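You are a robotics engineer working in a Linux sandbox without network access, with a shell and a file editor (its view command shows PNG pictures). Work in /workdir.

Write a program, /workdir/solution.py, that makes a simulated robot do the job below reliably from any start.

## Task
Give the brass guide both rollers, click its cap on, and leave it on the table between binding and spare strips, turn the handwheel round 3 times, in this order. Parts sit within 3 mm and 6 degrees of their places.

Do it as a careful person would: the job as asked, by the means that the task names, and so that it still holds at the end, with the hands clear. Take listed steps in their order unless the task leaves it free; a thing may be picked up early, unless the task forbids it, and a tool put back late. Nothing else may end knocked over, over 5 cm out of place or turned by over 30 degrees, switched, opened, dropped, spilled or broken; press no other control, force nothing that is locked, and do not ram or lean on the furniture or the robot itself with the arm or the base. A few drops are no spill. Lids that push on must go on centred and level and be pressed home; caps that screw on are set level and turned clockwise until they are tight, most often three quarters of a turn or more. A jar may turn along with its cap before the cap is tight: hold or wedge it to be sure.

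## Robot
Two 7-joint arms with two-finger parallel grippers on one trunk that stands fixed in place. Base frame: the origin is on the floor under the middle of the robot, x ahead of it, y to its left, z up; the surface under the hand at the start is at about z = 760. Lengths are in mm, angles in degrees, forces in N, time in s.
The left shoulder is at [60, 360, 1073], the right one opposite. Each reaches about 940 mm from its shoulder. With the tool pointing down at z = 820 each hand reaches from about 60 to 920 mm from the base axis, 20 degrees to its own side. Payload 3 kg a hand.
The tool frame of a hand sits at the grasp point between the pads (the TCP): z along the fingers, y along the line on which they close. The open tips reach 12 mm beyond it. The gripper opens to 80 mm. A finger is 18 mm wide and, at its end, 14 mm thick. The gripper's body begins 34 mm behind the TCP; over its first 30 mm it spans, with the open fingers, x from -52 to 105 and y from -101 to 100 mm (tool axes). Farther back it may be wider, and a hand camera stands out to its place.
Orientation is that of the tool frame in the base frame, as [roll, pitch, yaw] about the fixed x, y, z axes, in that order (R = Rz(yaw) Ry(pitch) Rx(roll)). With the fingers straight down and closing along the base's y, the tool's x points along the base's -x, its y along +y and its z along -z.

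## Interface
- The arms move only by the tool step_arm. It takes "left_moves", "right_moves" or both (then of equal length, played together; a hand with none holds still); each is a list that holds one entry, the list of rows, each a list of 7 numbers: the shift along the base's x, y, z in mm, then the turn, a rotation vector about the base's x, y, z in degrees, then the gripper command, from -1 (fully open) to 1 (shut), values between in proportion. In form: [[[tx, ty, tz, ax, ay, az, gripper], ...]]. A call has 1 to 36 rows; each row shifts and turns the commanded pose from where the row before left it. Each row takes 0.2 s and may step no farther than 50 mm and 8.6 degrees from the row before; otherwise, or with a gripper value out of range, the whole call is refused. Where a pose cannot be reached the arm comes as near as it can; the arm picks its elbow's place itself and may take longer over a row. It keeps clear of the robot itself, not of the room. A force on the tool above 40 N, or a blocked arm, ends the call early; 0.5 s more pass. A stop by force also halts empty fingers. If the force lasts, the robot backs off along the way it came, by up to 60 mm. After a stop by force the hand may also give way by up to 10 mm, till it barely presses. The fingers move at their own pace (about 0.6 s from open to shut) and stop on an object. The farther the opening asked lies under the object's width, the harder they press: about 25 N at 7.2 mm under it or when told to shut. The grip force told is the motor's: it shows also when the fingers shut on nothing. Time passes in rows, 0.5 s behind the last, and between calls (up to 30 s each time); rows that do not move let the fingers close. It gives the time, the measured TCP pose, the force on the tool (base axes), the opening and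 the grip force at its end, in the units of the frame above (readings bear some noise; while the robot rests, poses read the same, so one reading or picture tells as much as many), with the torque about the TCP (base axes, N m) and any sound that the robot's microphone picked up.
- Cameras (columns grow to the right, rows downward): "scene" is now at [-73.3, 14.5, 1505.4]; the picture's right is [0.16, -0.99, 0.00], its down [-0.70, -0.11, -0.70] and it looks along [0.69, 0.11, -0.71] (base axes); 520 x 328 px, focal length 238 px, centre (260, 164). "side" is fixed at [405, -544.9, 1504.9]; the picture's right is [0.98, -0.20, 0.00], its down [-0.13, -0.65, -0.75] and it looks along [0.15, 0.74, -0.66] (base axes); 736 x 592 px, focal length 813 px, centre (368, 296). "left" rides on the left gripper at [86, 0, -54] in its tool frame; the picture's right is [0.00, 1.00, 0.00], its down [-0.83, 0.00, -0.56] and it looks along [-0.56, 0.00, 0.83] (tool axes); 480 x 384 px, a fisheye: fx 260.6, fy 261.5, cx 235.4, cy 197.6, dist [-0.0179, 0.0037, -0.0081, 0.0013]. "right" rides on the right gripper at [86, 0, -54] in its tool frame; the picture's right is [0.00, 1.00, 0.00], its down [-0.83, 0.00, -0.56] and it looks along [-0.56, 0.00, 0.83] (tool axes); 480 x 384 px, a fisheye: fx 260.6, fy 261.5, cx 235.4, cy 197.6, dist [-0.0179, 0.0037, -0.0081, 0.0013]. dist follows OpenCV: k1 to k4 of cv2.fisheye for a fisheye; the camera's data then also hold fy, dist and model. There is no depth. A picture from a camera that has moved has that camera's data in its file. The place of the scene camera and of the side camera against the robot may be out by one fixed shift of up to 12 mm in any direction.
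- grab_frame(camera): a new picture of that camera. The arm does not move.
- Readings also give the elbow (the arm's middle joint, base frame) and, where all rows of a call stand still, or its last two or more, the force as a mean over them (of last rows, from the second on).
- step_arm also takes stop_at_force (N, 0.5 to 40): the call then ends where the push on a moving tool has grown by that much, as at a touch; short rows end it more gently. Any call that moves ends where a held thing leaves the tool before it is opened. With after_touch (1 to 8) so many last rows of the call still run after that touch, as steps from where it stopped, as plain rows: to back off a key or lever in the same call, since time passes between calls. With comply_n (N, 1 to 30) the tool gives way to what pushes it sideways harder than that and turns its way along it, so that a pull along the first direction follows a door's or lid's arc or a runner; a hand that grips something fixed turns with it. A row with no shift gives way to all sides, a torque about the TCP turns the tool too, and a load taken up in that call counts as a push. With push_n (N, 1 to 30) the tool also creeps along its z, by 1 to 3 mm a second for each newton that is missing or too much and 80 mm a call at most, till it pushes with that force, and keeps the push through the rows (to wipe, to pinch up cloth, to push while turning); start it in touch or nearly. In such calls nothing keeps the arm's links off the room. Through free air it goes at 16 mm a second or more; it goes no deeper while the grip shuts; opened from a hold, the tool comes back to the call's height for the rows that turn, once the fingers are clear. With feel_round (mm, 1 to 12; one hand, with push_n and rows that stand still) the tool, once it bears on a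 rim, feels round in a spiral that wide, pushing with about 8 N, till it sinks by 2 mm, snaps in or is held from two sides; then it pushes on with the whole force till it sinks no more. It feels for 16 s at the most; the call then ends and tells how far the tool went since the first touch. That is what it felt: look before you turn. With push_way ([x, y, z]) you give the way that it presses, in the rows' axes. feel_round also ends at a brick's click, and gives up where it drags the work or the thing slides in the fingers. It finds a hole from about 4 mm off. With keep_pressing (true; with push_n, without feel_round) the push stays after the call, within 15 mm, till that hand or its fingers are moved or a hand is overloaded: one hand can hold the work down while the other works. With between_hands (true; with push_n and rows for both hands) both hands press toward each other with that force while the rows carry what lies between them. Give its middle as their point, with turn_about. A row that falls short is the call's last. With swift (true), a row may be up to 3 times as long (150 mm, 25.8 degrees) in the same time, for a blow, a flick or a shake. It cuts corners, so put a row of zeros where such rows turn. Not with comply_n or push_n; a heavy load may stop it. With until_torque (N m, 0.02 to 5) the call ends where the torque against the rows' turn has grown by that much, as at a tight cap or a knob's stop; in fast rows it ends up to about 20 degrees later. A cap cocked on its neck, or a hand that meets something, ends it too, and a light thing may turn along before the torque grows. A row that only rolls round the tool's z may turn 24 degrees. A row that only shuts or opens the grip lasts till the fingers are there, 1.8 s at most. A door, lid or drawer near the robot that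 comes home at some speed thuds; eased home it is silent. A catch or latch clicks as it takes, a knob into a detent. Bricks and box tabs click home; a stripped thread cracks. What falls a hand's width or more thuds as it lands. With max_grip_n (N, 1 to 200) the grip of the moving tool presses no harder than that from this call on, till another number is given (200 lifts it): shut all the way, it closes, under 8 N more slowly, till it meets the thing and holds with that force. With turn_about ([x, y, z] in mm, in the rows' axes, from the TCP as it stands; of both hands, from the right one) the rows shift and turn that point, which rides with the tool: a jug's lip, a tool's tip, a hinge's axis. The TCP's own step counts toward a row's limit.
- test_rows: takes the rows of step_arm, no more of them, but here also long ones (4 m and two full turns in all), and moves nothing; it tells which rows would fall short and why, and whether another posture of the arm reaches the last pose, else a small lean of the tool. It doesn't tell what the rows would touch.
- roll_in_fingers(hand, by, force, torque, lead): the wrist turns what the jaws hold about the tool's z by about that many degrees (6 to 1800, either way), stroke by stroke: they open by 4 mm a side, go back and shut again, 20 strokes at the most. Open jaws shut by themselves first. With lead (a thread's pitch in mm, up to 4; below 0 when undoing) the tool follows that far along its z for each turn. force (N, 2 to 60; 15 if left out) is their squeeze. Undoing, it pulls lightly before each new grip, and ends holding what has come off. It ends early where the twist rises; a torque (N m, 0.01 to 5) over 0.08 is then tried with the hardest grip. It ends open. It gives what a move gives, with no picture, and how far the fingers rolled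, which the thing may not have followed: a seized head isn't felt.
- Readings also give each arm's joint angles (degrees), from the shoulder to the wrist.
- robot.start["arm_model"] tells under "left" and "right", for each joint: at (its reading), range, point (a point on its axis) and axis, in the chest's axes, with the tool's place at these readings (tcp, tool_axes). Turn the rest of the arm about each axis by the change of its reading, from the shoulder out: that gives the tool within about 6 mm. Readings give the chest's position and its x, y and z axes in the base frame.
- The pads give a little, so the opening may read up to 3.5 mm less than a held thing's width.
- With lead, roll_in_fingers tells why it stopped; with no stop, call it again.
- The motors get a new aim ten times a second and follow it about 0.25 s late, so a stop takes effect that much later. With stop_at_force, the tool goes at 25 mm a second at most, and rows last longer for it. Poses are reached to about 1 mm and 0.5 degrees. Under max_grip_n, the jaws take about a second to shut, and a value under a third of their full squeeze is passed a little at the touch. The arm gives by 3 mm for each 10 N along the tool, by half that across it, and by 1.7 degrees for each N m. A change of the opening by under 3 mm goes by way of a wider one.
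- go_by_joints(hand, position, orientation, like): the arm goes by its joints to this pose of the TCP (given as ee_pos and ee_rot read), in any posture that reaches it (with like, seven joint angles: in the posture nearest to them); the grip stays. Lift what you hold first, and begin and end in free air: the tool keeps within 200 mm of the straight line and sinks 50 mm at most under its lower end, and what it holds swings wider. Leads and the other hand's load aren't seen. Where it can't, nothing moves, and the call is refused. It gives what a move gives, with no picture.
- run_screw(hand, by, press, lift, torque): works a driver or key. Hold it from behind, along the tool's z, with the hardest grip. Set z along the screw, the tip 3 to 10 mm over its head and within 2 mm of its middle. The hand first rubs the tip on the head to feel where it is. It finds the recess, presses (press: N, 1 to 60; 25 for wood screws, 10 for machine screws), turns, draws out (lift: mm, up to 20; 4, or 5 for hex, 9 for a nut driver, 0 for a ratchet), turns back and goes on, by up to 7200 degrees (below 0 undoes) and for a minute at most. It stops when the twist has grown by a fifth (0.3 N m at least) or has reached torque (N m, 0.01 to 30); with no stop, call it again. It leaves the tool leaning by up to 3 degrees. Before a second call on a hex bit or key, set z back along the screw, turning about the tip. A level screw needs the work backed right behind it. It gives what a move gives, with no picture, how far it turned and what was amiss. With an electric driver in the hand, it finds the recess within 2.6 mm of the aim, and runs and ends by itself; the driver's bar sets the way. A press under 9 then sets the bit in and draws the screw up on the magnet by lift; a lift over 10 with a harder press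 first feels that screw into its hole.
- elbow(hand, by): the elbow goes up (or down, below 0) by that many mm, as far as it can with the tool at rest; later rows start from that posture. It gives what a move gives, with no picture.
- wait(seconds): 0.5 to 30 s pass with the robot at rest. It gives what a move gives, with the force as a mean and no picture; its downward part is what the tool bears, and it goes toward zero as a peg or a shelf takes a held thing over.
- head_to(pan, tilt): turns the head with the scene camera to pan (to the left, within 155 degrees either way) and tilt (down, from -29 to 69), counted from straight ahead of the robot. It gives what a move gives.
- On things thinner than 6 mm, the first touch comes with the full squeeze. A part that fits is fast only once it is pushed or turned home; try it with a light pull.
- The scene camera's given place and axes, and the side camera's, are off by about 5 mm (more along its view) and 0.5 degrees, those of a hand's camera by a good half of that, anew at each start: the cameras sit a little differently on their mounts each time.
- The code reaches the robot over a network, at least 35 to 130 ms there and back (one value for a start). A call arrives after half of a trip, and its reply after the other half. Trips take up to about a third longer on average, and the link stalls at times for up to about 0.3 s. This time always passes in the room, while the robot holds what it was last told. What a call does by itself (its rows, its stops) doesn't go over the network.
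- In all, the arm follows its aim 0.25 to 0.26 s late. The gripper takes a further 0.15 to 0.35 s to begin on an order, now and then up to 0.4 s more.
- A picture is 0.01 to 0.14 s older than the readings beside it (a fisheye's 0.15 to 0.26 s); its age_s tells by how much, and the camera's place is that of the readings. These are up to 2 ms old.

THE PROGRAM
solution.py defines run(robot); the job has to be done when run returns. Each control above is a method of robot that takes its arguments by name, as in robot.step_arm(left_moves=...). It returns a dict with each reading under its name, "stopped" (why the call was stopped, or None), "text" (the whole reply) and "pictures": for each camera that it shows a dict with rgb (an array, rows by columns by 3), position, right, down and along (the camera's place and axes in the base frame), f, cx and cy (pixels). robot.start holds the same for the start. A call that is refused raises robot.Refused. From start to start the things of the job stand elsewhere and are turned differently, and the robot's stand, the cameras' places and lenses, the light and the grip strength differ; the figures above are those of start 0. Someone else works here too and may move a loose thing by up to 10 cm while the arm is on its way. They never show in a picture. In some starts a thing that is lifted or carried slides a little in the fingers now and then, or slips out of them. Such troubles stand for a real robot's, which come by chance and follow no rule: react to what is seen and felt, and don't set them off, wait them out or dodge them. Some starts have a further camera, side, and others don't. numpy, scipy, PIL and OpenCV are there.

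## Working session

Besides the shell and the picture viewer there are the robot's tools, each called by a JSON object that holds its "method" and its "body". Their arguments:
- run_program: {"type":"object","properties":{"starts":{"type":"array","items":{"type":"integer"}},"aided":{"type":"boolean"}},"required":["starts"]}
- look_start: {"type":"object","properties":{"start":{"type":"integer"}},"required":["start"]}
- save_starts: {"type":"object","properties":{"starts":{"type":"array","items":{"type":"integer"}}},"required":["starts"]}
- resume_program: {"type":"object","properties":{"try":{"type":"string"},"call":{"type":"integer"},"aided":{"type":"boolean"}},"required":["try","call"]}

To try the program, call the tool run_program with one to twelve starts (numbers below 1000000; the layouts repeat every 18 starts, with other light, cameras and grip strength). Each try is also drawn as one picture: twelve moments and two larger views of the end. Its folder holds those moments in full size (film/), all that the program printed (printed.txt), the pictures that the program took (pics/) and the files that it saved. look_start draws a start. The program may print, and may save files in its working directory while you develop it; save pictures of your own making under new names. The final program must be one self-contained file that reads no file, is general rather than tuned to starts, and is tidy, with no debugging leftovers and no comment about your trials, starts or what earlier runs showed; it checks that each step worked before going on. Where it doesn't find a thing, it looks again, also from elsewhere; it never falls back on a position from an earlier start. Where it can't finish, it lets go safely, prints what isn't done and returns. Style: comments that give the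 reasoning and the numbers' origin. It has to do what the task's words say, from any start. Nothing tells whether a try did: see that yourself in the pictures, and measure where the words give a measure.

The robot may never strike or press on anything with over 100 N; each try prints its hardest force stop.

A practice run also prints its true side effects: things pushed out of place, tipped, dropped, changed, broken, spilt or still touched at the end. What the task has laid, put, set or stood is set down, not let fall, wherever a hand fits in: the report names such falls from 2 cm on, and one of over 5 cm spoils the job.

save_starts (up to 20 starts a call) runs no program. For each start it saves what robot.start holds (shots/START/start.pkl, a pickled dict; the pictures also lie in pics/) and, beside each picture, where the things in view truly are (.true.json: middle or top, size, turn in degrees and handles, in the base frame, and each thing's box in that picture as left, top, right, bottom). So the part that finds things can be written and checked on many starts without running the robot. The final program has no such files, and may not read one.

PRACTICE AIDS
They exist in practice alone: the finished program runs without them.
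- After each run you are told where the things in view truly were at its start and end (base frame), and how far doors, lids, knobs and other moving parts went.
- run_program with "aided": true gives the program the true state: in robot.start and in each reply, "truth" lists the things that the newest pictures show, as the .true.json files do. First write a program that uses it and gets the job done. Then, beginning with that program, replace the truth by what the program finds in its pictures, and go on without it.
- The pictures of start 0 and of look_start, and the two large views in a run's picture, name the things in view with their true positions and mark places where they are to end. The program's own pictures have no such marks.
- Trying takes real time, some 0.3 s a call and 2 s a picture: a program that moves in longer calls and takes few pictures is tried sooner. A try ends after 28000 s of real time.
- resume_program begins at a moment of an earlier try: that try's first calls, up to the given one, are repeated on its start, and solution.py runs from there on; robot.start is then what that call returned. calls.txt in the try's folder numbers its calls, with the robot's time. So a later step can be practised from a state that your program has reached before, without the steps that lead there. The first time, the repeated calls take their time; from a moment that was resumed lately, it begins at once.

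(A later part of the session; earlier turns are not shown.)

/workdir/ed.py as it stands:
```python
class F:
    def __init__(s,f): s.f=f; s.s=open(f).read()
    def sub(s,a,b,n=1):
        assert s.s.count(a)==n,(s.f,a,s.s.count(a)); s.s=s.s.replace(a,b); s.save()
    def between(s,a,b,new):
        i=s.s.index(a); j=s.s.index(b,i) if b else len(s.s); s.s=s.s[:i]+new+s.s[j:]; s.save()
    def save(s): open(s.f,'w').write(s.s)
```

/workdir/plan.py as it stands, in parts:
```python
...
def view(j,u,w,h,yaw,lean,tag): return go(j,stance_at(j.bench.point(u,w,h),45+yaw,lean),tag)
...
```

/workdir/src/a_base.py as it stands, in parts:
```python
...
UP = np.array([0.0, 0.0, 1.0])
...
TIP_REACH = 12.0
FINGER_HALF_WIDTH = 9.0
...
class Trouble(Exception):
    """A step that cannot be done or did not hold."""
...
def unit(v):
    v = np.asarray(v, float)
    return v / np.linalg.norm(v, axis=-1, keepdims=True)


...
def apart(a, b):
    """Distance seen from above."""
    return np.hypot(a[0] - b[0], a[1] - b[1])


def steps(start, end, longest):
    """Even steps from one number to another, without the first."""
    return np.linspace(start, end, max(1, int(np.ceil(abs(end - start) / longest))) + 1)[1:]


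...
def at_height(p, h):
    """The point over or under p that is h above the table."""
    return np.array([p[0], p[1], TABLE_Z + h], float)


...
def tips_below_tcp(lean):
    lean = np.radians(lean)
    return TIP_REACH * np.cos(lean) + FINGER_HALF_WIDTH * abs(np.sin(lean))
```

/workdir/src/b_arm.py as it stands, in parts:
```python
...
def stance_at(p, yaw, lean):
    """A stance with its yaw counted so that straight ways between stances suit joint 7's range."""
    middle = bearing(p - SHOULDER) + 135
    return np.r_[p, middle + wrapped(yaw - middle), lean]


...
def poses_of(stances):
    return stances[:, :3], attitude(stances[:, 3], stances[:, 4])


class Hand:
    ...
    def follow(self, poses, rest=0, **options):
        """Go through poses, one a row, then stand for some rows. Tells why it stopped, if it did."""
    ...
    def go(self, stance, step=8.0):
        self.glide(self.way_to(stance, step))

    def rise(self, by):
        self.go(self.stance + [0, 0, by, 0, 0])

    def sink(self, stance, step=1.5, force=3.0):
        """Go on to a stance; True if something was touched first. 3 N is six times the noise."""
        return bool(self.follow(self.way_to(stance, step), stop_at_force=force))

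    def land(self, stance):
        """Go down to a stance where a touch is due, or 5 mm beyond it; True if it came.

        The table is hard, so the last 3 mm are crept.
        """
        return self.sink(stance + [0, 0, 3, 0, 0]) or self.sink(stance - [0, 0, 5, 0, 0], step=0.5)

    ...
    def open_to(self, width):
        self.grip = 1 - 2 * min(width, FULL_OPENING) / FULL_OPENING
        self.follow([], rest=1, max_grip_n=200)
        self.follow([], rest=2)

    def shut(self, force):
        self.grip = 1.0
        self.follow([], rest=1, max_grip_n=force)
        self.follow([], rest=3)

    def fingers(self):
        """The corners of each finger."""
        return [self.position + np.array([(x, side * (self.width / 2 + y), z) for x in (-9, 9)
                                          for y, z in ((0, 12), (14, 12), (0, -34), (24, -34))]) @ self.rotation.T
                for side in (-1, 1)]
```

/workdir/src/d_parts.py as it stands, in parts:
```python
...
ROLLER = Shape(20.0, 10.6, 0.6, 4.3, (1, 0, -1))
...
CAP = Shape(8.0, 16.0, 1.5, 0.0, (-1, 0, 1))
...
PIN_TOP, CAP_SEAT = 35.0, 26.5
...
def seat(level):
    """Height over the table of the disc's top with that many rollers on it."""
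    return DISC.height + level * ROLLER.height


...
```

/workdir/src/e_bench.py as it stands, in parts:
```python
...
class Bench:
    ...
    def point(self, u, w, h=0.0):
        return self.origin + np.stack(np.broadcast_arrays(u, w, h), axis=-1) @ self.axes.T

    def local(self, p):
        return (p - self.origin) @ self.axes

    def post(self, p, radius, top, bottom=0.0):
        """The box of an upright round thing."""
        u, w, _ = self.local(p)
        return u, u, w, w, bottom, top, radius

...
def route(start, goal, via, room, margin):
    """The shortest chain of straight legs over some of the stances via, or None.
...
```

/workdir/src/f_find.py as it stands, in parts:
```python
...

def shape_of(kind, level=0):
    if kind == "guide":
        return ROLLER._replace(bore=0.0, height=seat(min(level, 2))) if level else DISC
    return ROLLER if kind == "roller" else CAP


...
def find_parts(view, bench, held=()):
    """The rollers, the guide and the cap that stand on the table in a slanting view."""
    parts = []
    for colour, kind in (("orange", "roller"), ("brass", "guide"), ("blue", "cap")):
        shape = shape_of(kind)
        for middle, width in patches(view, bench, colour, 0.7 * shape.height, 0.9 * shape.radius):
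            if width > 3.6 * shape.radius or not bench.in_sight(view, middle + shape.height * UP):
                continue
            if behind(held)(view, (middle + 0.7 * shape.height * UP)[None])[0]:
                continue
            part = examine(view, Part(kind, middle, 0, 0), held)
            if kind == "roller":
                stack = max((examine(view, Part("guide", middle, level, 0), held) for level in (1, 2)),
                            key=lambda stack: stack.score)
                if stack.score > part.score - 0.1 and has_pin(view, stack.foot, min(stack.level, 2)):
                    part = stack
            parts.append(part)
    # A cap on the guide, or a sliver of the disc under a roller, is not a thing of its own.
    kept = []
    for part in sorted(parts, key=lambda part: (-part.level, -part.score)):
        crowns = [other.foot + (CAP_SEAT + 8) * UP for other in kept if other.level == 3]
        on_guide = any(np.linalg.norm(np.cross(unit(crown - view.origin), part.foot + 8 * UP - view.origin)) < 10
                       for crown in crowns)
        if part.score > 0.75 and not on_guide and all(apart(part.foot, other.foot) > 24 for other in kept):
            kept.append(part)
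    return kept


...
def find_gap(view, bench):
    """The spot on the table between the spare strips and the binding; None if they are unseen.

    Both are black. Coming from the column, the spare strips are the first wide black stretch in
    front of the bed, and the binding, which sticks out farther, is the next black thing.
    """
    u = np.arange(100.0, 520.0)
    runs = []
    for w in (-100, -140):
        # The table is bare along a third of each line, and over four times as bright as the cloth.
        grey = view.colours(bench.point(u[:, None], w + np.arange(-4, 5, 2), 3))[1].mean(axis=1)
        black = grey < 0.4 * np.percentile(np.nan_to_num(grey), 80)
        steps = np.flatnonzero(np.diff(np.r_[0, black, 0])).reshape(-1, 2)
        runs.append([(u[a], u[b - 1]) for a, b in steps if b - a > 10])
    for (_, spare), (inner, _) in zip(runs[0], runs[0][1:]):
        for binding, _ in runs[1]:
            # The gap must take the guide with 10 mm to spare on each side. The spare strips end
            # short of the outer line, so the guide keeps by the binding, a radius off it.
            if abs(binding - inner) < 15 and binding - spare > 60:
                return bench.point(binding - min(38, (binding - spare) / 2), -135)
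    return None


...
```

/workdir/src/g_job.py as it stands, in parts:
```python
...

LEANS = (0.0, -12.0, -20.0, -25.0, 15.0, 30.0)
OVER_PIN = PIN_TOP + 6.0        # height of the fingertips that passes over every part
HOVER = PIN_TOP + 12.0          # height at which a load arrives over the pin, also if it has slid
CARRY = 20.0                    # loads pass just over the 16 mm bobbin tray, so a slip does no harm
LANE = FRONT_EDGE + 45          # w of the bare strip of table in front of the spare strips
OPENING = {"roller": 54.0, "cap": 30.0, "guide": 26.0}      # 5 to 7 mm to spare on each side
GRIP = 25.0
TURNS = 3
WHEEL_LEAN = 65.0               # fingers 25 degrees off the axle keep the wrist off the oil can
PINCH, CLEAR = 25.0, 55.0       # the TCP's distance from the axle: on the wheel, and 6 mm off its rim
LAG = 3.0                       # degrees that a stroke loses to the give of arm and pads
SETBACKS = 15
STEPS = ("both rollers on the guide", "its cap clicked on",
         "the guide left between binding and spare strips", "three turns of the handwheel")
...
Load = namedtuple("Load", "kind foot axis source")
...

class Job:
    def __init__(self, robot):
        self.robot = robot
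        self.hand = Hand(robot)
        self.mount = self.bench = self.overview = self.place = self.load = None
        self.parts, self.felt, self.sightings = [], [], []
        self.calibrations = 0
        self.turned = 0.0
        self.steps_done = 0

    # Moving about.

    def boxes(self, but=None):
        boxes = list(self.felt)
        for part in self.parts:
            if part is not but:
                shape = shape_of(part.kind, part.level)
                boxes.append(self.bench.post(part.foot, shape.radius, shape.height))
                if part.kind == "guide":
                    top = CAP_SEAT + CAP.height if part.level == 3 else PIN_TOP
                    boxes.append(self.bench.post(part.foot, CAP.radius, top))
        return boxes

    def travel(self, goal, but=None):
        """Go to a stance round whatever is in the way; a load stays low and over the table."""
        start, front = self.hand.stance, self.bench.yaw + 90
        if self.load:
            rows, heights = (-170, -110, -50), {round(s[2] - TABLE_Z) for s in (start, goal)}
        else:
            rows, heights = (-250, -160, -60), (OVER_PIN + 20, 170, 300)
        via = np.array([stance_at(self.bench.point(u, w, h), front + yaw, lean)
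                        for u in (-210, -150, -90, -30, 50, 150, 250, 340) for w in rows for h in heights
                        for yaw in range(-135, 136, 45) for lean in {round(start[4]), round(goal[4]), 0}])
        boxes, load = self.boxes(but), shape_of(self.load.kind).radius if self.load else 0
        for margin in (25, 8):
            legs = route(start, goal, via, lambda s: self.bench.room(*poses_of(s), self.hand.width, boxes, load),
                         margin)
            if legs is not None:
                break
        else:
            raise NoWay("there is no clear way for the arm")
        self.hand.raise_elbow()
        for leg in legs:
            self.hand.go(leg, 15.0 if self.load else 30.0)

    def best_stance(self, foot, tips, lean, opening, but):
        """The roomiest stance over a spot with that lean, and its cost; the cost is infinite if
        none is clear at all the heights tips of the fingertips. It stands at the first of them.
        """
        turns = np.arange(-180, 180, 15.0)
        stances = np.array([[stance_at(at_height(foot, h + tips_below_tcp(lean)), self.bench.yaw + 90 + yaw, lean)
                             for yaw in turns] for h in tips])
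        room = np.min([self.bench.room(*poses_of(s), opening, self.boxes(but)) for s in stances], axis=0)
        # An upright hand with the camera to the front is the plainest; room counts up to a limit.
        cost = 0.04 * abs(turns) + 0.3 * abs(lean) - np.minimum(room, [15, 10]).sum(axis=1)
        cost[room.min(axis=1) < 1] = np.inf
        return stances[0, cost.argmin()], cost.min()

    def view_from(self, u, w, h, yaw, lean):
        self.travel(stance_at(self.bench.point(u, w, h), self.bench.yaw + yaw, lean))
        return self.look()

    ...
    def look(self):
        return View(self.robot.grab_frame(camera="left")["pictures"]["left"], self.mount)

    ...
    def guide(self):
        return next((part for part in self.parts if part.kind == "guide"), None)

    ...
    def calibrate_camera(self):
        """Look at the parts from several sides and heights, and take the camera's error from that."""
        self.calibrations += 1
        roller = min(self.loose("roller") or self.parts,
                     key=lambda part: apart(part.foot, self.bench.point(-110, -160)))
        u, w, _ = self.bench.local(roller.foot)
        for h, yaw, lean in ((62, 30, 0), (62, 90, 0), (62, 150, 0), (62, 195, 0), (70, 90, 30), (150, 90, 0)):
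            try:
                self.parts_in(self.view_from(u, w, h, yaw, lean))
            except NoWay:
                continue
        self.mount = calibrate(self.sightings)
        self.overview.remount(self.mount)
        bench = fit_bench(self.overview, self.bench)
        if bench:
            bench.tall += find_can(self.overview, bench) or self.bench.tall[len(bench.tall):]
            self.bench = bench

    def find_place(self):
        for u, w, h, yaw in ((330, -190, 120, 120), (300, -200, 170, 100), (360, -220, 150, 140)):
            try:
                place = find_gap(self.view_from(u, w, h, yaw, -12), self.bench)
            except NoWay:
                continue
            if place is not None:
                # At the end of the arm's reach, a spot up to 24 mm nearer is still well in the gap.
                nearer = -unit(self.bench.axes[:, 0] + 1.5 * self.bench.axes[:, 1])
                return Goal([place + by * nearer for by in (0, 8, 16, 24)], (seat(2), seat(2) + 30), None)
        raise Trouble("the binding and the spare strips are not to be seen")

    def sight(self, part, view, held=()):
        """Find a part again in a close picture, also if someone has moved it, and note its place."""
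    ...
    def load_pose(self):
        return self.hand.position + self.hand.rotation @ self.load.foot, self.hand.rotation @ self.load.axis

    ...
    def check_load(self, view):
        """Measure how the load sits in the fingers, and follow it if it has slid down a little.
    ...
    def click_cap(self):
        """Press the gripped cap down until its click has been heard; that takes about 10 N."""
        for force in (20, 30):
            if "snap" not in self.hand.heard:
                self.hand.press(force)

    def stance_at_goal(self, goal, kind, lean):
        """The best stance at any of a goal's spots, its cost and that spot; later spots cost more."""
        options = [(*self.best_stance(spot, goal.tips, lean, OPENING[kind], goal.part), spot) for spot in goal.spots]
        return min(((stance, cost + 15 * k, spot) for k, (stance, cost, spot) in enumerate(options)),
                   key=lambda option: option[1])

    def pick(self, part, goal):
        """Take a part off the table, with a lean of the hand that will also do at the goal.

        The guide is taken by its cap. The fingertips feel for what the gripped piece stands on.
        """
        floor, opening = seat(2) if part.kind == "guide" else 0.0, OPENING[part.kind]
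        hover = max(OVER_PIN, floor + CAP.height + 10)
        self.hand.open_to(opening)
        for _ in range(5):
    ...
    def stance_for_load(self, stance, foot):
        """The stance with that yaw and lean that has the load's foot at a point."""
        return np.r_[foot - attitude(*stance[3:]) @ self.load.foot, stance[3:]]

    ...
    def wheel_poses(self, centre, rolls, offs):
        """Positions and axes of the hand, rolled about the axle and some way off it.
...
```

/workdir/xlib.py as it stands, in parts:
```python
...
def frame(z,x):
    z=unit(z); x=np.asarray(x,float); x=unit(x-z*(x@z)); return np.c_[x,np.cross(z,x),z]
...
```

```bash
cd /workdir; cat -n src/g_job.py | sed -n 290,530p
```

```text
   290	    def stance_for_load(self, stance, foot):
   291	        """The stance with that yaw and lean that has the load's foot at a point."""
   292	        return np.r_[foot - attitude(*stance[3:]) @ self.load.foot, stance[3:]]
   293	
   294	    def let_go(self):
   295	        self.hand.open_to(OPENING[self.load.kind])
   296	        self.load = None
   297	        self.hand.rise(CAP.height + 12)
   298	
   299	    def put_on_pin(self):
   300	        """Thread the held roller or cap on the guide's pin and press it home."""
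   301	        kind, guide = self.load.kind, self.guide
   302	        home = CAP_SEAT if kind == "cap" else seat(guide.level)
   303	        for _ in range(5):
   304	            lean = self.hand.stance[4]
   305	            tips = self.hand.position[2] - tips_below_tcp(lean) - self.load_pose()[0][2]
   306	            stance, cost = self.best_stance(guide.foot, (HOVER + tips, home + tips), lean, OPENING[kind], guide)
   307	            if not np.isfinite(cost):
   308	                raise Trouble("the hand has no room at the guide")
   309	            self.travel(self.stance_for_load(stance, guide.foot + HOVER * UP))
   310	            view = self.look()
   311	            guide = self.sight(guide, view, self.check_load(view))
   312	            if apart(guide.foot, stance) > 10:
   313	                continue
   314	            self.hand.go(self.stance_for_load(stance, guide.foot + OVER_PIN * UP))
   315	            view = self.look()
   316	            guide = self.sight(guide, view, self.check_load(view))
   317	            if apart(guide.foot, self.load_pose()[0]) < 2.5:
   318	                break
   319	        else:
   320	            raise Trouble(f"the {kind} could not be brought over the pin")
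   321	        self.hand.heard = ""
   322	        self.hand.go(self.stance_for_load(stance, guide.foot + (PIN_TOP + 3) * UP))
   323	        for force in (3.0, 6.0):
   324	            if self.load_height() > home + 1:
   325	                self.hand.sink(self.stance_for_load(stance, guide.foot + (home - 2) * UP), 1.0, force)
   326	        if kind == "cap":
   327	            self.click_cap()
   328	        elif self.load_height() > home + 1:
   329	            self.hand.press(8)
   330	        if self.load_height() > home + 2.5:
   331	            raise Trouble(f"the {kind} did not go down the pin")
   332	        self.let_go()
   333	        seated = guide._replace(level=guide.level + 1)
   334	        self.parts = [seated if other is guide else other for other in self.parts]
   335	        if self.sight(seated, self.look()).level != seated.level:
   336	            raise Trouble(f"the {kind} is not on the guide")
   337	
   338	    def place_guide(self):
   339	        """Carry the guide by its cap, which proves the click, and stand it in its place by touch."""
   340	        self.pick(self.guide, self.place._replace(part=self.guide))
   341	        stance, _, spot = self.stance_at_goal(self.place, "guide", self.hand.stance[4])
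   342	        # Should it slip on the way, it lands on bare table and not on the strips.
   343	        for turned, end in ((self.hand.stance, self.load.source), (stance, spot)):
   344	            try:
   345	                self.travel(self.stance_for_load(turned, self.bench.point(self.bench.local(end[:3])[0], LANE, CARRY)))
   346	            except NoWay:
   347	                continue
   348	        self.travel(self.stance_for_load(stance, spot + CARRY * UP))
   349	        self.check_load(self.look())
   350	        if not self.hand.land(self.stance_for_load(stance, spot)):
   351	            raise Trouble("the guide did not meet the table")
   352	        self.let_go()
   353	        self.parts.append(Part("guide", spot, 3, 0))
   354	        self.sight(self.guide, self.look())
   355	
   356	    def recover(self):
   357	        """Empty the hand without dropping anything, and lift it clear of the parts."""
   358	        hand = self.hand
   359	        if self.load and hand.width > 8 and self.load.kind != "guide":
   360	            try:
   361	                source = self.load.source
   362	                hand.rise(max(0.0, HOVER - self.load_height()))
   363	                self.travel(self.stance_for_load(source, source[:3] + CARRY * UP))
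   364	            except Trouble:
   365	                pass
   366	        if self.load and hand.width > 8:
   367	            hand.land(self.stance_for_load(hand.stance, at_height(self.load_pose()[0], 0)))
   368	        if hand.grip > 0.9:
   369	            hand.open_to(hand.width + 14)
   370	        self.load, self.parts = None, []
   371	        hand.rise(max(0.0, TABLE_Z + OVER_PIN + 25 - hand.stance[2]))
   372	
   373	    def next_guide_step(self):
   374	        """Do whichever step is next by what lies on the table; False when none is left."""
   375	        if not self.all_found():
   376	            self.survey()
   377	        guide = self.guide
   378	        self.steps_done = max(0, guide.level - 1)
   379	        if self.mount is None and self.calibrations < 2:
   380	            self.calibrate_camera()
   381	            self.survey()
   382	        elif guide.level < 3:
   383	            part = min(self.loose("roller" if guide.level < 2 else "cap"),
   384	                       key=lambda part: apart(part.foot, guide.foot))
   385	            self.pick(part, Goal([guide.foot], (HOVER + 2, seat(guide.level)), guide))
   386	            self.put_on_pin()
   387	        elif self.place is None:
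   388	            self.place = self.find_place()
   389	        elif min(apart(guide.foot, spot) for spot in self.place.spots) > 6:
   390	            self.place_guide()
   391	        else:
   392	            self.steps_done = 3
   393	            return False
   394	        return True
   395	
   396	    def build_and_place(self):
   397	        """After any trouble the hand is emptied and the table looked over anew."""
   398	        for setbacks in range(SETBACKS):
   399	            try:
   400	                if setbacks:
   401	                    self.recover()
   402	                while self.next_guide_step():
   403	                    pass
   404	                return
   405	            except Trouble as trouble:
   406	                print(f"Setback: {trouble}.")
   407	        raise Trouble("there were too many setbacks")
   408	
   409	    # The handwheel.
   410	
   411	    def measure_wheel(self):
   412	        """The middle of the wheel's rim and the angle of its mark, seen from above its face."""
   413	        views = []
   414	        for u, w, h, lean in ((-72, 10, 235, 42), (-72, -30, 235, 42), (-60, -10, 260, 40), (-66, -50, 250, 42)):
   415	            try:
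   416	                views.append(self.view_from(u, w, h, 0, lean))
   417	            except NoWay:
   418	                continue
   419	            centre = find_wheel(views, self.bench) if len(views) > 1 else None
   420	            if centre is not None:
   421	                return centre, find_mark(views, centre, -self.bench.axes[:, 0])
   422	        raise Trouble("the handwheel is not to be seen")
   423	
   424	    def wheel_poses(self, centre, rolls, offs):
   425	        """Positions and axes of the hand, rolled about the axle and some way off it.
   426	
   427	        The TCP keeps 3.5 mm toward the wheel's face, so that the tips stay off the pulley.
   428	        """
   429	        axle, (rolls, offs) = -self.bench.axes[:, 0], np.broadcast_arrays(np.atleast_1d(rolls), offs)
   430	        spin = turn(rolls[:, None] * axle)
   431	        return centre + 3.5 * axle + offs[:, None] * (spin @ UP), spin @ attitude(self.bench.yaw, WHEEL_LEAN)
   432	
   433	    def at_wheel(self, centre):
   434	        """The hand's roll about the axle, and its distance from it."""
   435	        axle = -self.bench.axes[:, 0]
   436	        return (turn_between(attitude(self.bench.yaw, WHEEL_LEAN), self.hand.rotation) @ axle,
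   437	                np.linalg.norm(np.cross(self.hand.position - centre, axle)))
   438	
   439	    def leave_wheel(self, centre):
   440	        """Open, draw the fingers out along the radius, and roll the hand back to the top."""
   441	        self.hand.open_to(FULL_OPENING)
   442	        roll, off = self.at_wheel(centre)
   443	        self.hand.glide([*zip(*self.wheel_poses(centre, roll, steps(off, CLEAR, 10))),
   444	                         *zip(*self.wheel_poses(centre, steps(roll, 0, 6), CLEAR))])
   445	
   446	    def stroke_wheel(self, centre, angle):
   447	        """Turn the wheel by an angle in strokes, top toward the operator as the machine runs.
   448	
   449	        The wheel is as wide as the jaws open, so they pinch it along a chord.
   450	        """
   451	        hand, around = self.hand, Bench(self.bench.origin, self.bench.yaw)
   452	        around.tall = [box for box in self.bench.tall if box != WHEEL_BOX]
   453	        rolls = np.arange(0.0, 131.0, 5.0)
   454	        room = np.min([around.room(*self.wheel_poses(centre, rolls, off), FULL_OPENING)
   455	                       for off in (PINCH, CLEAR)], axis=(0, 2))
   456	        longest = rolls[max(0, np.argmin(np.r_[room > 0, False]) - 1)]
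   457	        if longest < 45:
   458	            raise NoWay("the hand has no room at the handwheel")
   459	        strokes = int(np.ceil(angle / (longest - LAG)))
   460	        self.travel(stance_at(self.wheel_poses(centre, 0.0, CLEAR + 15)[0][0], self.bench.yaw, WHEEL_LEAN))
   461	        hand.go(hand.stance - [0, 0, 15, 0, 0])
   462	        for _ in range(strokes):
   463	            hand.follow(zip(*self.wheel_poses(centre, 0.0, steps(CLEAR, PINCH, 3))), rest=1, stop_at_force=5)
   464	            # A finger that stops more than 8 mm short has landed on the rim, not beside it.
   465	            if self.at_wheel(centre)[1] < PINCH + 8:
   466	                hand.shut(15)
   467	                start = self.at_wheel(centre)[0]
   468	                # The pads stand 75 mm apart on the chord; under 60 they have missed the wheel.
   469	                if hand.width > 60:
   470	                    hand.follow(zip(*self.wheel_poses(centre, steps(0, angle / strokes + LAG, 6), PINCH)), rest=1)
   471	                    self.turned += self.at_wheel(centre)[0] - start - LAG
   472	            self.leave_wheel(centre)
   473	        hand.rise(15)
   474	
   475	    def turn_wheel(self):
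   476	        """Turn the wheel lap by lap, counting by the hand and correcting by the mark."""
   477	        self.hand.open_to(FULL_OPENING)
   478	        centre, zero = self.measure_wheel()
   479	        for lap in range(1, TURNS + 1):
   480	            # Ending 10 degrees past the lap leaves room for the errors of count and mark.
   481	            least = 0.0
   482	            for _ in range(8):
   483	                try:
   484	                    self.stroke_wheel(centre, max(least, 360 * lap + 10 - self.turned))
   485	                except Trouble as trouble:
   486	                    print(f"Setback: {trouble}.")
   487	                    if self.at_wheel(centre)[1] < CLEAR + 5:
   488	                        self.leave_wheel(centre)
   489	                centre, mark = self.measure_wheel()
   490	                if zero is not None and mark is None:
   491	                    least = 70.0        # less than the 90 degrees over which the mark shows
   492	                    continue
   493	                least = 0.0
   494	                if zero is not None:
   495	                    # The wheel can slip behind the hand, but it cannot run ahead of it.
   496	                    self.turned -= (self.turned + 30 - mark + zero) % 360 - 30
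   497	                if self.turned > 360 * lap + (3 if lap == TURNS else -20):
   498	                    break
   499	            else:
   500	                raise Trouble("the handwheel does not follow the hand")
   501	        self.steps_done = len(STEPS)
   502	
   503	    def withdraw(self):
   504	        """Let go of everything and wait over the table's front."""
   505	        if abs(self.hand.rotation[2, 1]) > 0.1:
   506	            # Rolled round the wheel, the hand is safest where it is.
   507	            self.hand.open_to(FULL_OPENING)
   508	        elif self.bench:
   509	            self.recover()
   510	            self.hand.rise(40)
   511	            self.travel(stance_at(self.bench.point(-60, -200, 300), self.bench.yaw + 90, 0))
   512	
   513	
   514	def run(robot):
   515	    job = Job(robot)
   516	    try:
   517	        job.park_right_arm()
   518	        job.find_table()
   519	        job.build_and_place()
   520	        job.turn_wheel()
   521	    except (Trouble, robot.Refused) as trouble:
   522	        print(f"Stopped: {trouble}.")
   523	    try:
   524	        job.withdraw()
   525	    except Trouble as trouble:
   526	        print(f"The hand stays where it is: {trouble}.")
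   527	    left = STEPS[job.steps_done:]
   528	    print(f"Not done: {'; '.join(left)}." if left else "Done.")
```

```bash
cd /workdir; mkdir -p old/src_v4; cp src/*.py old/src_v4/; cat > /tmp/e1.py <<'EOF'
import sys; sys.path.insert(0,'/workdir')
from ed import F
b=F('src/b_arm.py')
b.sub('''        """The corners of each finger."""
        return [self.position + np.array([(x, side * (self.width / 2 + y), z) for x in (-9, 9)
                                          for y, z in ((0, 12), (14, 12), (0, -34), (24, -34))]) @ self.rotation.T
                for side in (-1, 1)]
''','''        """The corners of each finger, which thickens from 14 mm at its end to 24 at the body."""
        corners = np.array([(x, self.width / 2 + y, z) for x in (-FINGER_HALF_WIDTH, FINGER_HALF_WIDTH)
                            for y, z in ((0, TIP_REACH), (14, TIP_REACH), (0, -34), (24, -34))])
        return [self.position + corners * [1, side, 1] @ self.rotation.T for side in (-1, 1)]
''')
f=F('src/f_find.py')
f.sub('''        crowns = [other.foot + (CAP_SEAT + 8) * UP for other in kept if other.level == 3]
        on_guide = any(np.linalg.norm(np.cross(unit(crown - view.origin), part.foot + 8 * UP - view.origin)) < 10
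                       for crown in crowns)
''','''        rays = [unit(other.foot + (CAP_SEAT + 8) * UP - view.origin) for other in kept if other.level == 3]
        on_guide = any(np.linalg.norm(np.cross(ray, part.foot + 8 * UP - view.origin)) < 10 for ray in rays)
''')
f.sub('''        steps = np.flatnonzero(np.diff(np.r_[0, black, 0])).reshape(-1, 2)
        runs.append([(u[a], u[b - 1]) for a, b in steps if b - a > 10])''','''        ends = np.flatnonzero(np.diff(np.r_[0, black, 0])).reshape(-1, 2)
        runs.append([(u[a], u[b - 1]) for a, b in ends if b - a > 10])''')
f.sub('''def shape_of(kind, level=0):
''','''def shape_of(kind, level=0):
    """The cylinder whose outline is fitted; for the guide, its disc and the rollers on it."""
''')
g=F('src/g_job.py')
g.sub('''LEANS = (0.0, -12.0, -20.0, -25.0, 15.0, 30.0)
''','''LEANS = (0, -12, -20, -25, 15, 30)      # of the hand, to get in beside the machine or to reach far
''')
g.sub('''GRIP = 25.0
''','''GRIP = 25.0                     # the full squeeze: the pads must hold a cap against its click
''')
g.sub('''SETBACKS = 15
''','''SETBACKS = 15                   # slips and moved parts come by chance, but not that often
''')
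g.sub('''class Job:
    def __init__''','''class Job:
    """The steps of the task, and what has been found out about the table so far.

    parts are the loose things on the table, felt the boxes round what the fingers have met there,
    and sightings what the camera's error on its mount is worked out from.
    """

    def __init__''')
g.sub('''    def boxes(self, but=None):
''','''    def boxes(self, but=None):
        """The low things on the table that the hand must keep off, but for one part."""
''')
g.sub('''        for margin in (25, 8):
            legs = route(start, goal, via, lambda s: self.bench.room(*poses_of(s), self.hand.width, boxes, load),
                         margin)
''','''
        def room(stances):
            return self.bench.room(*poses_of(stances), self.hand.width, boxes, load)

        # A wide berth is tried first, then one that just covers the errors of the boxes.
        for margin in (25, 8):
            legs = route(start, goal, via, room, margin)
''')
g.sub('''        turns = np.arange(-180, 180, 15.0)
        stances = np.array([[stance_at(at_height(foot, h + tips_below_tcp(lean)), self.bench.yaw + 90 + yaw, lean)
                             for yaw in turns] for h in tips])
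''','''        front, turns = self.bench.yaw + 90, np.arange(-180, 180, 15.0)
        stances = np.array([[stance_at(at_height(foot, h + tips_below_tcp(lean)), front + yaw, lean)
                             for yaw in turns] for h in tips])
''')
g.sub('''    def view_from(self, u, w, h, yaw, lean):
''','''    def view_from(self, u, w, h, yaw, lean):
        """Take a picture from a stance given in the bench frame."""
''')
g.sub('''        for h, yaw, lean in ((62, 30, 0), (62, 90, 0), (62, 150, 0), (62, 195, 0), (70, 90, 30), (150, 90, 0)):
''','''        for h, yaw, lean in [(62, yaw, 0) for yaw in (30, 90, 150, 195)] + [(70, 90, 30), (150, 90, 0)]:
''')
g.sub('''    def find_place(self):
''','''    def find_place(self):
        """Where the guide is to stand, seen from in front of the needle."""
''')
g.sub('''        options = [(*self.best_stance(spot, goal.tips, lean, OPENING[kind], goal.part), spot) for spot in goal.spots]
        return min(((stance, cost + 15 * k, spot) for k, (stance, cost, spot) in enumerate(options)),
                   key=lambda option: option[1])
''','''        options = []
        for k, spot in enumerate(goal.spots):
            stance, cost = self.best_stance(spot, goal.tips, lean, OPENING[kind], goal.part)
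            options.append((stance, cost + 15 * k, spot))
        return min(options, key=lambda option: option[1])
''')
g.between('''    def pick(self, part, goal):''','''    def stance_for_load(''','''    def reach_over(self, part, goal, floor):
        """Bring the open fingers to 7 mm over a part, with a lean that will also do at the goal.

        The part is sighted on arrival and again from there, as someone may move it meanwhile.
        """
        opening, hover = OPENING[part.kind], max(OVER_PIN, floor + CAP.height + 10)
        self.hand.open_to(opening)
        for _ in range(5):
            plans = [(self.best_stance(part.foot, (hover, floor + 1), lean, opening, part),
                      self.stance_at_goal(goal, part.kind, lean)[1]) for lean in LEANS]
            (stance, cost), later = min(plans, key=lambda plan: plan[0][1] + plan[1])
            if not np.isfinite(cost + later):
                raise Trouble(f"the hand has no room at the {part.kind}")
            self.travel(stance, part)
            part = self.sight(part, self.look())
            if apart(part.foot, stance) > 10:
                continue
            down = hover - floor - GRIPPED[part.kind].height - 7
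            self.hand.sink(np.r_[part.foot[:2], stance[2] - down, stance[3:]], step=4.0)
            closer = self.sight(part, self.look())
            if apart(closer.foot, part.foot) < 3:
                return closer, stance[3], stance[4]
            part = closer
            self.hand.rise(down)
        raise Trouble(f"the {part.kind} keeps moving")

    def pick(self, part, goal):
        """Take a part off the table. The fingertips feel for what the gripped piece stands on."""
        hand, kind = self.hand, part.kind
        floor = seat(2) if kind == "guide" else 0.0
        part, yaw, lean = self.reach_over(part, goal, floor)
        stance = np.r_[at_height(part.foot, floor + tips_below_tcp(lean)), yaw, lean]
        hand.land(stance)
        # The table's height and the servo's error come to 3.5 mm at most.
        short = hand.position[2] - stance[2]
        if short > 3.5:
            side = hand.rotation[:, 1] * (OPENING[kind] / 2 + 7)
            self.felt += [self.bench.post(part.foot + way * side, 3, floor + short) for way in (1, -1)]
            raise Trouble(f"something lies under the fingers beside the {kind}")
        # Just off the floor, the tips do not rub as they shut.
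        stance[2] = hand.position[2] + (1.0 if kind == "roller" else 2.0)
        hand.go(stance)
        hand.shut(GRIP)
        # The pads give by up to 3.5 mm.
        if not -4 < hand.width - 2 * GRIPPED[kind].radius < 1.5:
            raise Trouble(f"the fingers missed the {kind}")
        if kind == "guide":
            self.click_cap()
        # Shutting centres the part between the pads.
        foot = (part.foot - hand.position) @ hand.rotation * [1, 0, 1]
        self.load = Load(kind, foot, UP @ hand.rotation, np.r_[part.foot, yaw, lean])
        self.parts = [other for other in self.parts if other is not part]
        hand.rise(CARRY)
        self.check_load(self.look())

''')
g.sub('''OPENING = {"roller"''','''GRIPPED = {"roller": ROLLER, "cap": CAP, "guide": CAP}      # the guide is carried by its cap
OPENING = {"roller"''')
g.sub('''            lean = self.hand.stance[4]
            tips = self.hand.position[2] - tips_below_tcp(lean) - self.load_pose()[0][2]
            stance, cost = self.best_stance(guide.foot, (HOVER + tips, home + tips), lean, OPENING[kind], guide)
''','''            lean = self.hand.stance[4]
            tips = self.hand.position[2] - tips_below_tcp(lean) - self.load_pose()[0][2] + [HOVER, home]
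            stance, cost = self.best_stance(guide.foot, tips, lean, OPENING[kind], guide)
''')
g.sub('''            try:
                self.travel(self.stance_for_load(turned, self.bench.point(self.bench.local(end[:3])[0], LANE, CARRY)))
''','''            in_lane = self.bench.point(self.bench.local(end[:3])[0], LANE, CARRY)
            try:
                self.travel(self.stance_for_load(turned, in_lane))
''')
g.sub('''        for u, w, h, lean in ((-72, 10, 235, 42), (-72, -30, 235, 42), (-60, -10, 260, 40), (-66, -50, 250, 42)):
            try:
                views.append(self.view_from(u, w, h, 0, lean))
''','''        for u, w, h, lean in ((-72, 10, 235, 42), (-72, -30, 235, 42), (-60, -10, 260, 40),
                              (-66, -50, 250, 42)):
            try:
                views.append(self.view_from(u, w, h, 0, lean))
''')
g.sub('''                    hand.follow(zip(*self.wheel_poses(centre, steps(0, angle / strokes + LAG, 6), PINCH)), rest=1)
''','''                    arc = steps(0, angle / strokes + LAG, 6)
                    hand.follow(zip(*self.wheel_poses(centre, arc, PINCH)), rest=1)
''')
EOF
python3 /tmp/e1.py; awk 'length>110{print FILENAME": "FNR": "length}' src/*.py; for f in src/*.py; do echo $f; head -c 60 $f | head -3 | cat -A | cut -c1-40; tail -n 3 $f | cat -A | cut -c1-60; done
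```

```text
src/a_base.py
"""Assemble the roller guide, stand it b
    return TIP_REACH * np.cos(lean) + FINGER_HALF_WIDTH * ab
$
$
src/b_arm.py
# --------------------------------------
        return [self.position + corners * [1, side, 1] @ sel
$
$
src/c_view.py
# --------------------------------------
        return px + offset[:, None] * normal, normal, np.whe
$
$
src/d_parts.py
# --------------------------------------
                          method="lm", ftol=1e-4).x$
        outlines = [pair for pair, miss in zip(outlines, mis
    return x[:6]$
src/e_bench.py
# --------------------------------------
    return moved(x) if np.mean(abs(misses(x)) < 1) > 0.7 and
$
$
src/f_find.py
# --------------------------------------
    light = np.nan_to_num([view.colours(points)[1] for view 
    bar = gaussian_filter1d(light[12:-12] - np.maximum(light
    return angles[12 + bar.argmax()] if bar.max() > 0.3 else
src/g_job.py
# --------------------------------------
        print(f"The hand stays where it is: {trouble}.")$
    left = STEPS[job.steps_done:]$
    print(f"Not done: {'; '.join(left)}." if left else "Done
```

```bash
cd /workdir; printf '\n\n' >> src/d_parts.py; printf '\n\n' >> src/f_find.py; cat src/*.py > /tmp/final.py; python3 - <<'EOF'
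import ast,re,builtins
s=open('/tmp/final.py').read(); t=ast.parse(s)
names=set()
for n in ast.walk(t):
    if isinstance(n,(ast.FunctionDef,ast.ClassDef)): names.add(n.name)
    if isinstance(n,ast.Name) and isinstance(n.ctx,ast.Store): names.add(n.id)
    if isinstance(n,ast.alias): names.add(n.asname or n.name)
    if isinstance(n,ast.Attribute) and isinstance(n.ctx,ast.Store): names.add(n.attr)
    if isinstance(n,ast.arg): names.add(n.arg)
print('once:',[k for k in names if len(re.findall(r'\b'+k+r'\b',s))<2])
print('undefined:',{n.id for n in ast.walk(t) if isinstance(n,ast.Name) and n.id not in names and not hasattr(builtins,n.id)})
print(len(s.splitlines()), [m.start() for m in re.finditer(r'\n{4,}',s)], [s[m.start()-20:m.end()+10] for m in re.finditer(r'[^\n]\n{1,2}(# ---|def |class )',s)])
EOF
cat src/*.py dev.py > solution.py; python3 -c "import ast;ast.parse(open('solution.py').read())"
```

```text
once: []
undefined: {'trouble', 'refusal'}
1396 [] ['------------ pictures\n\nclass View:\n    ']
```

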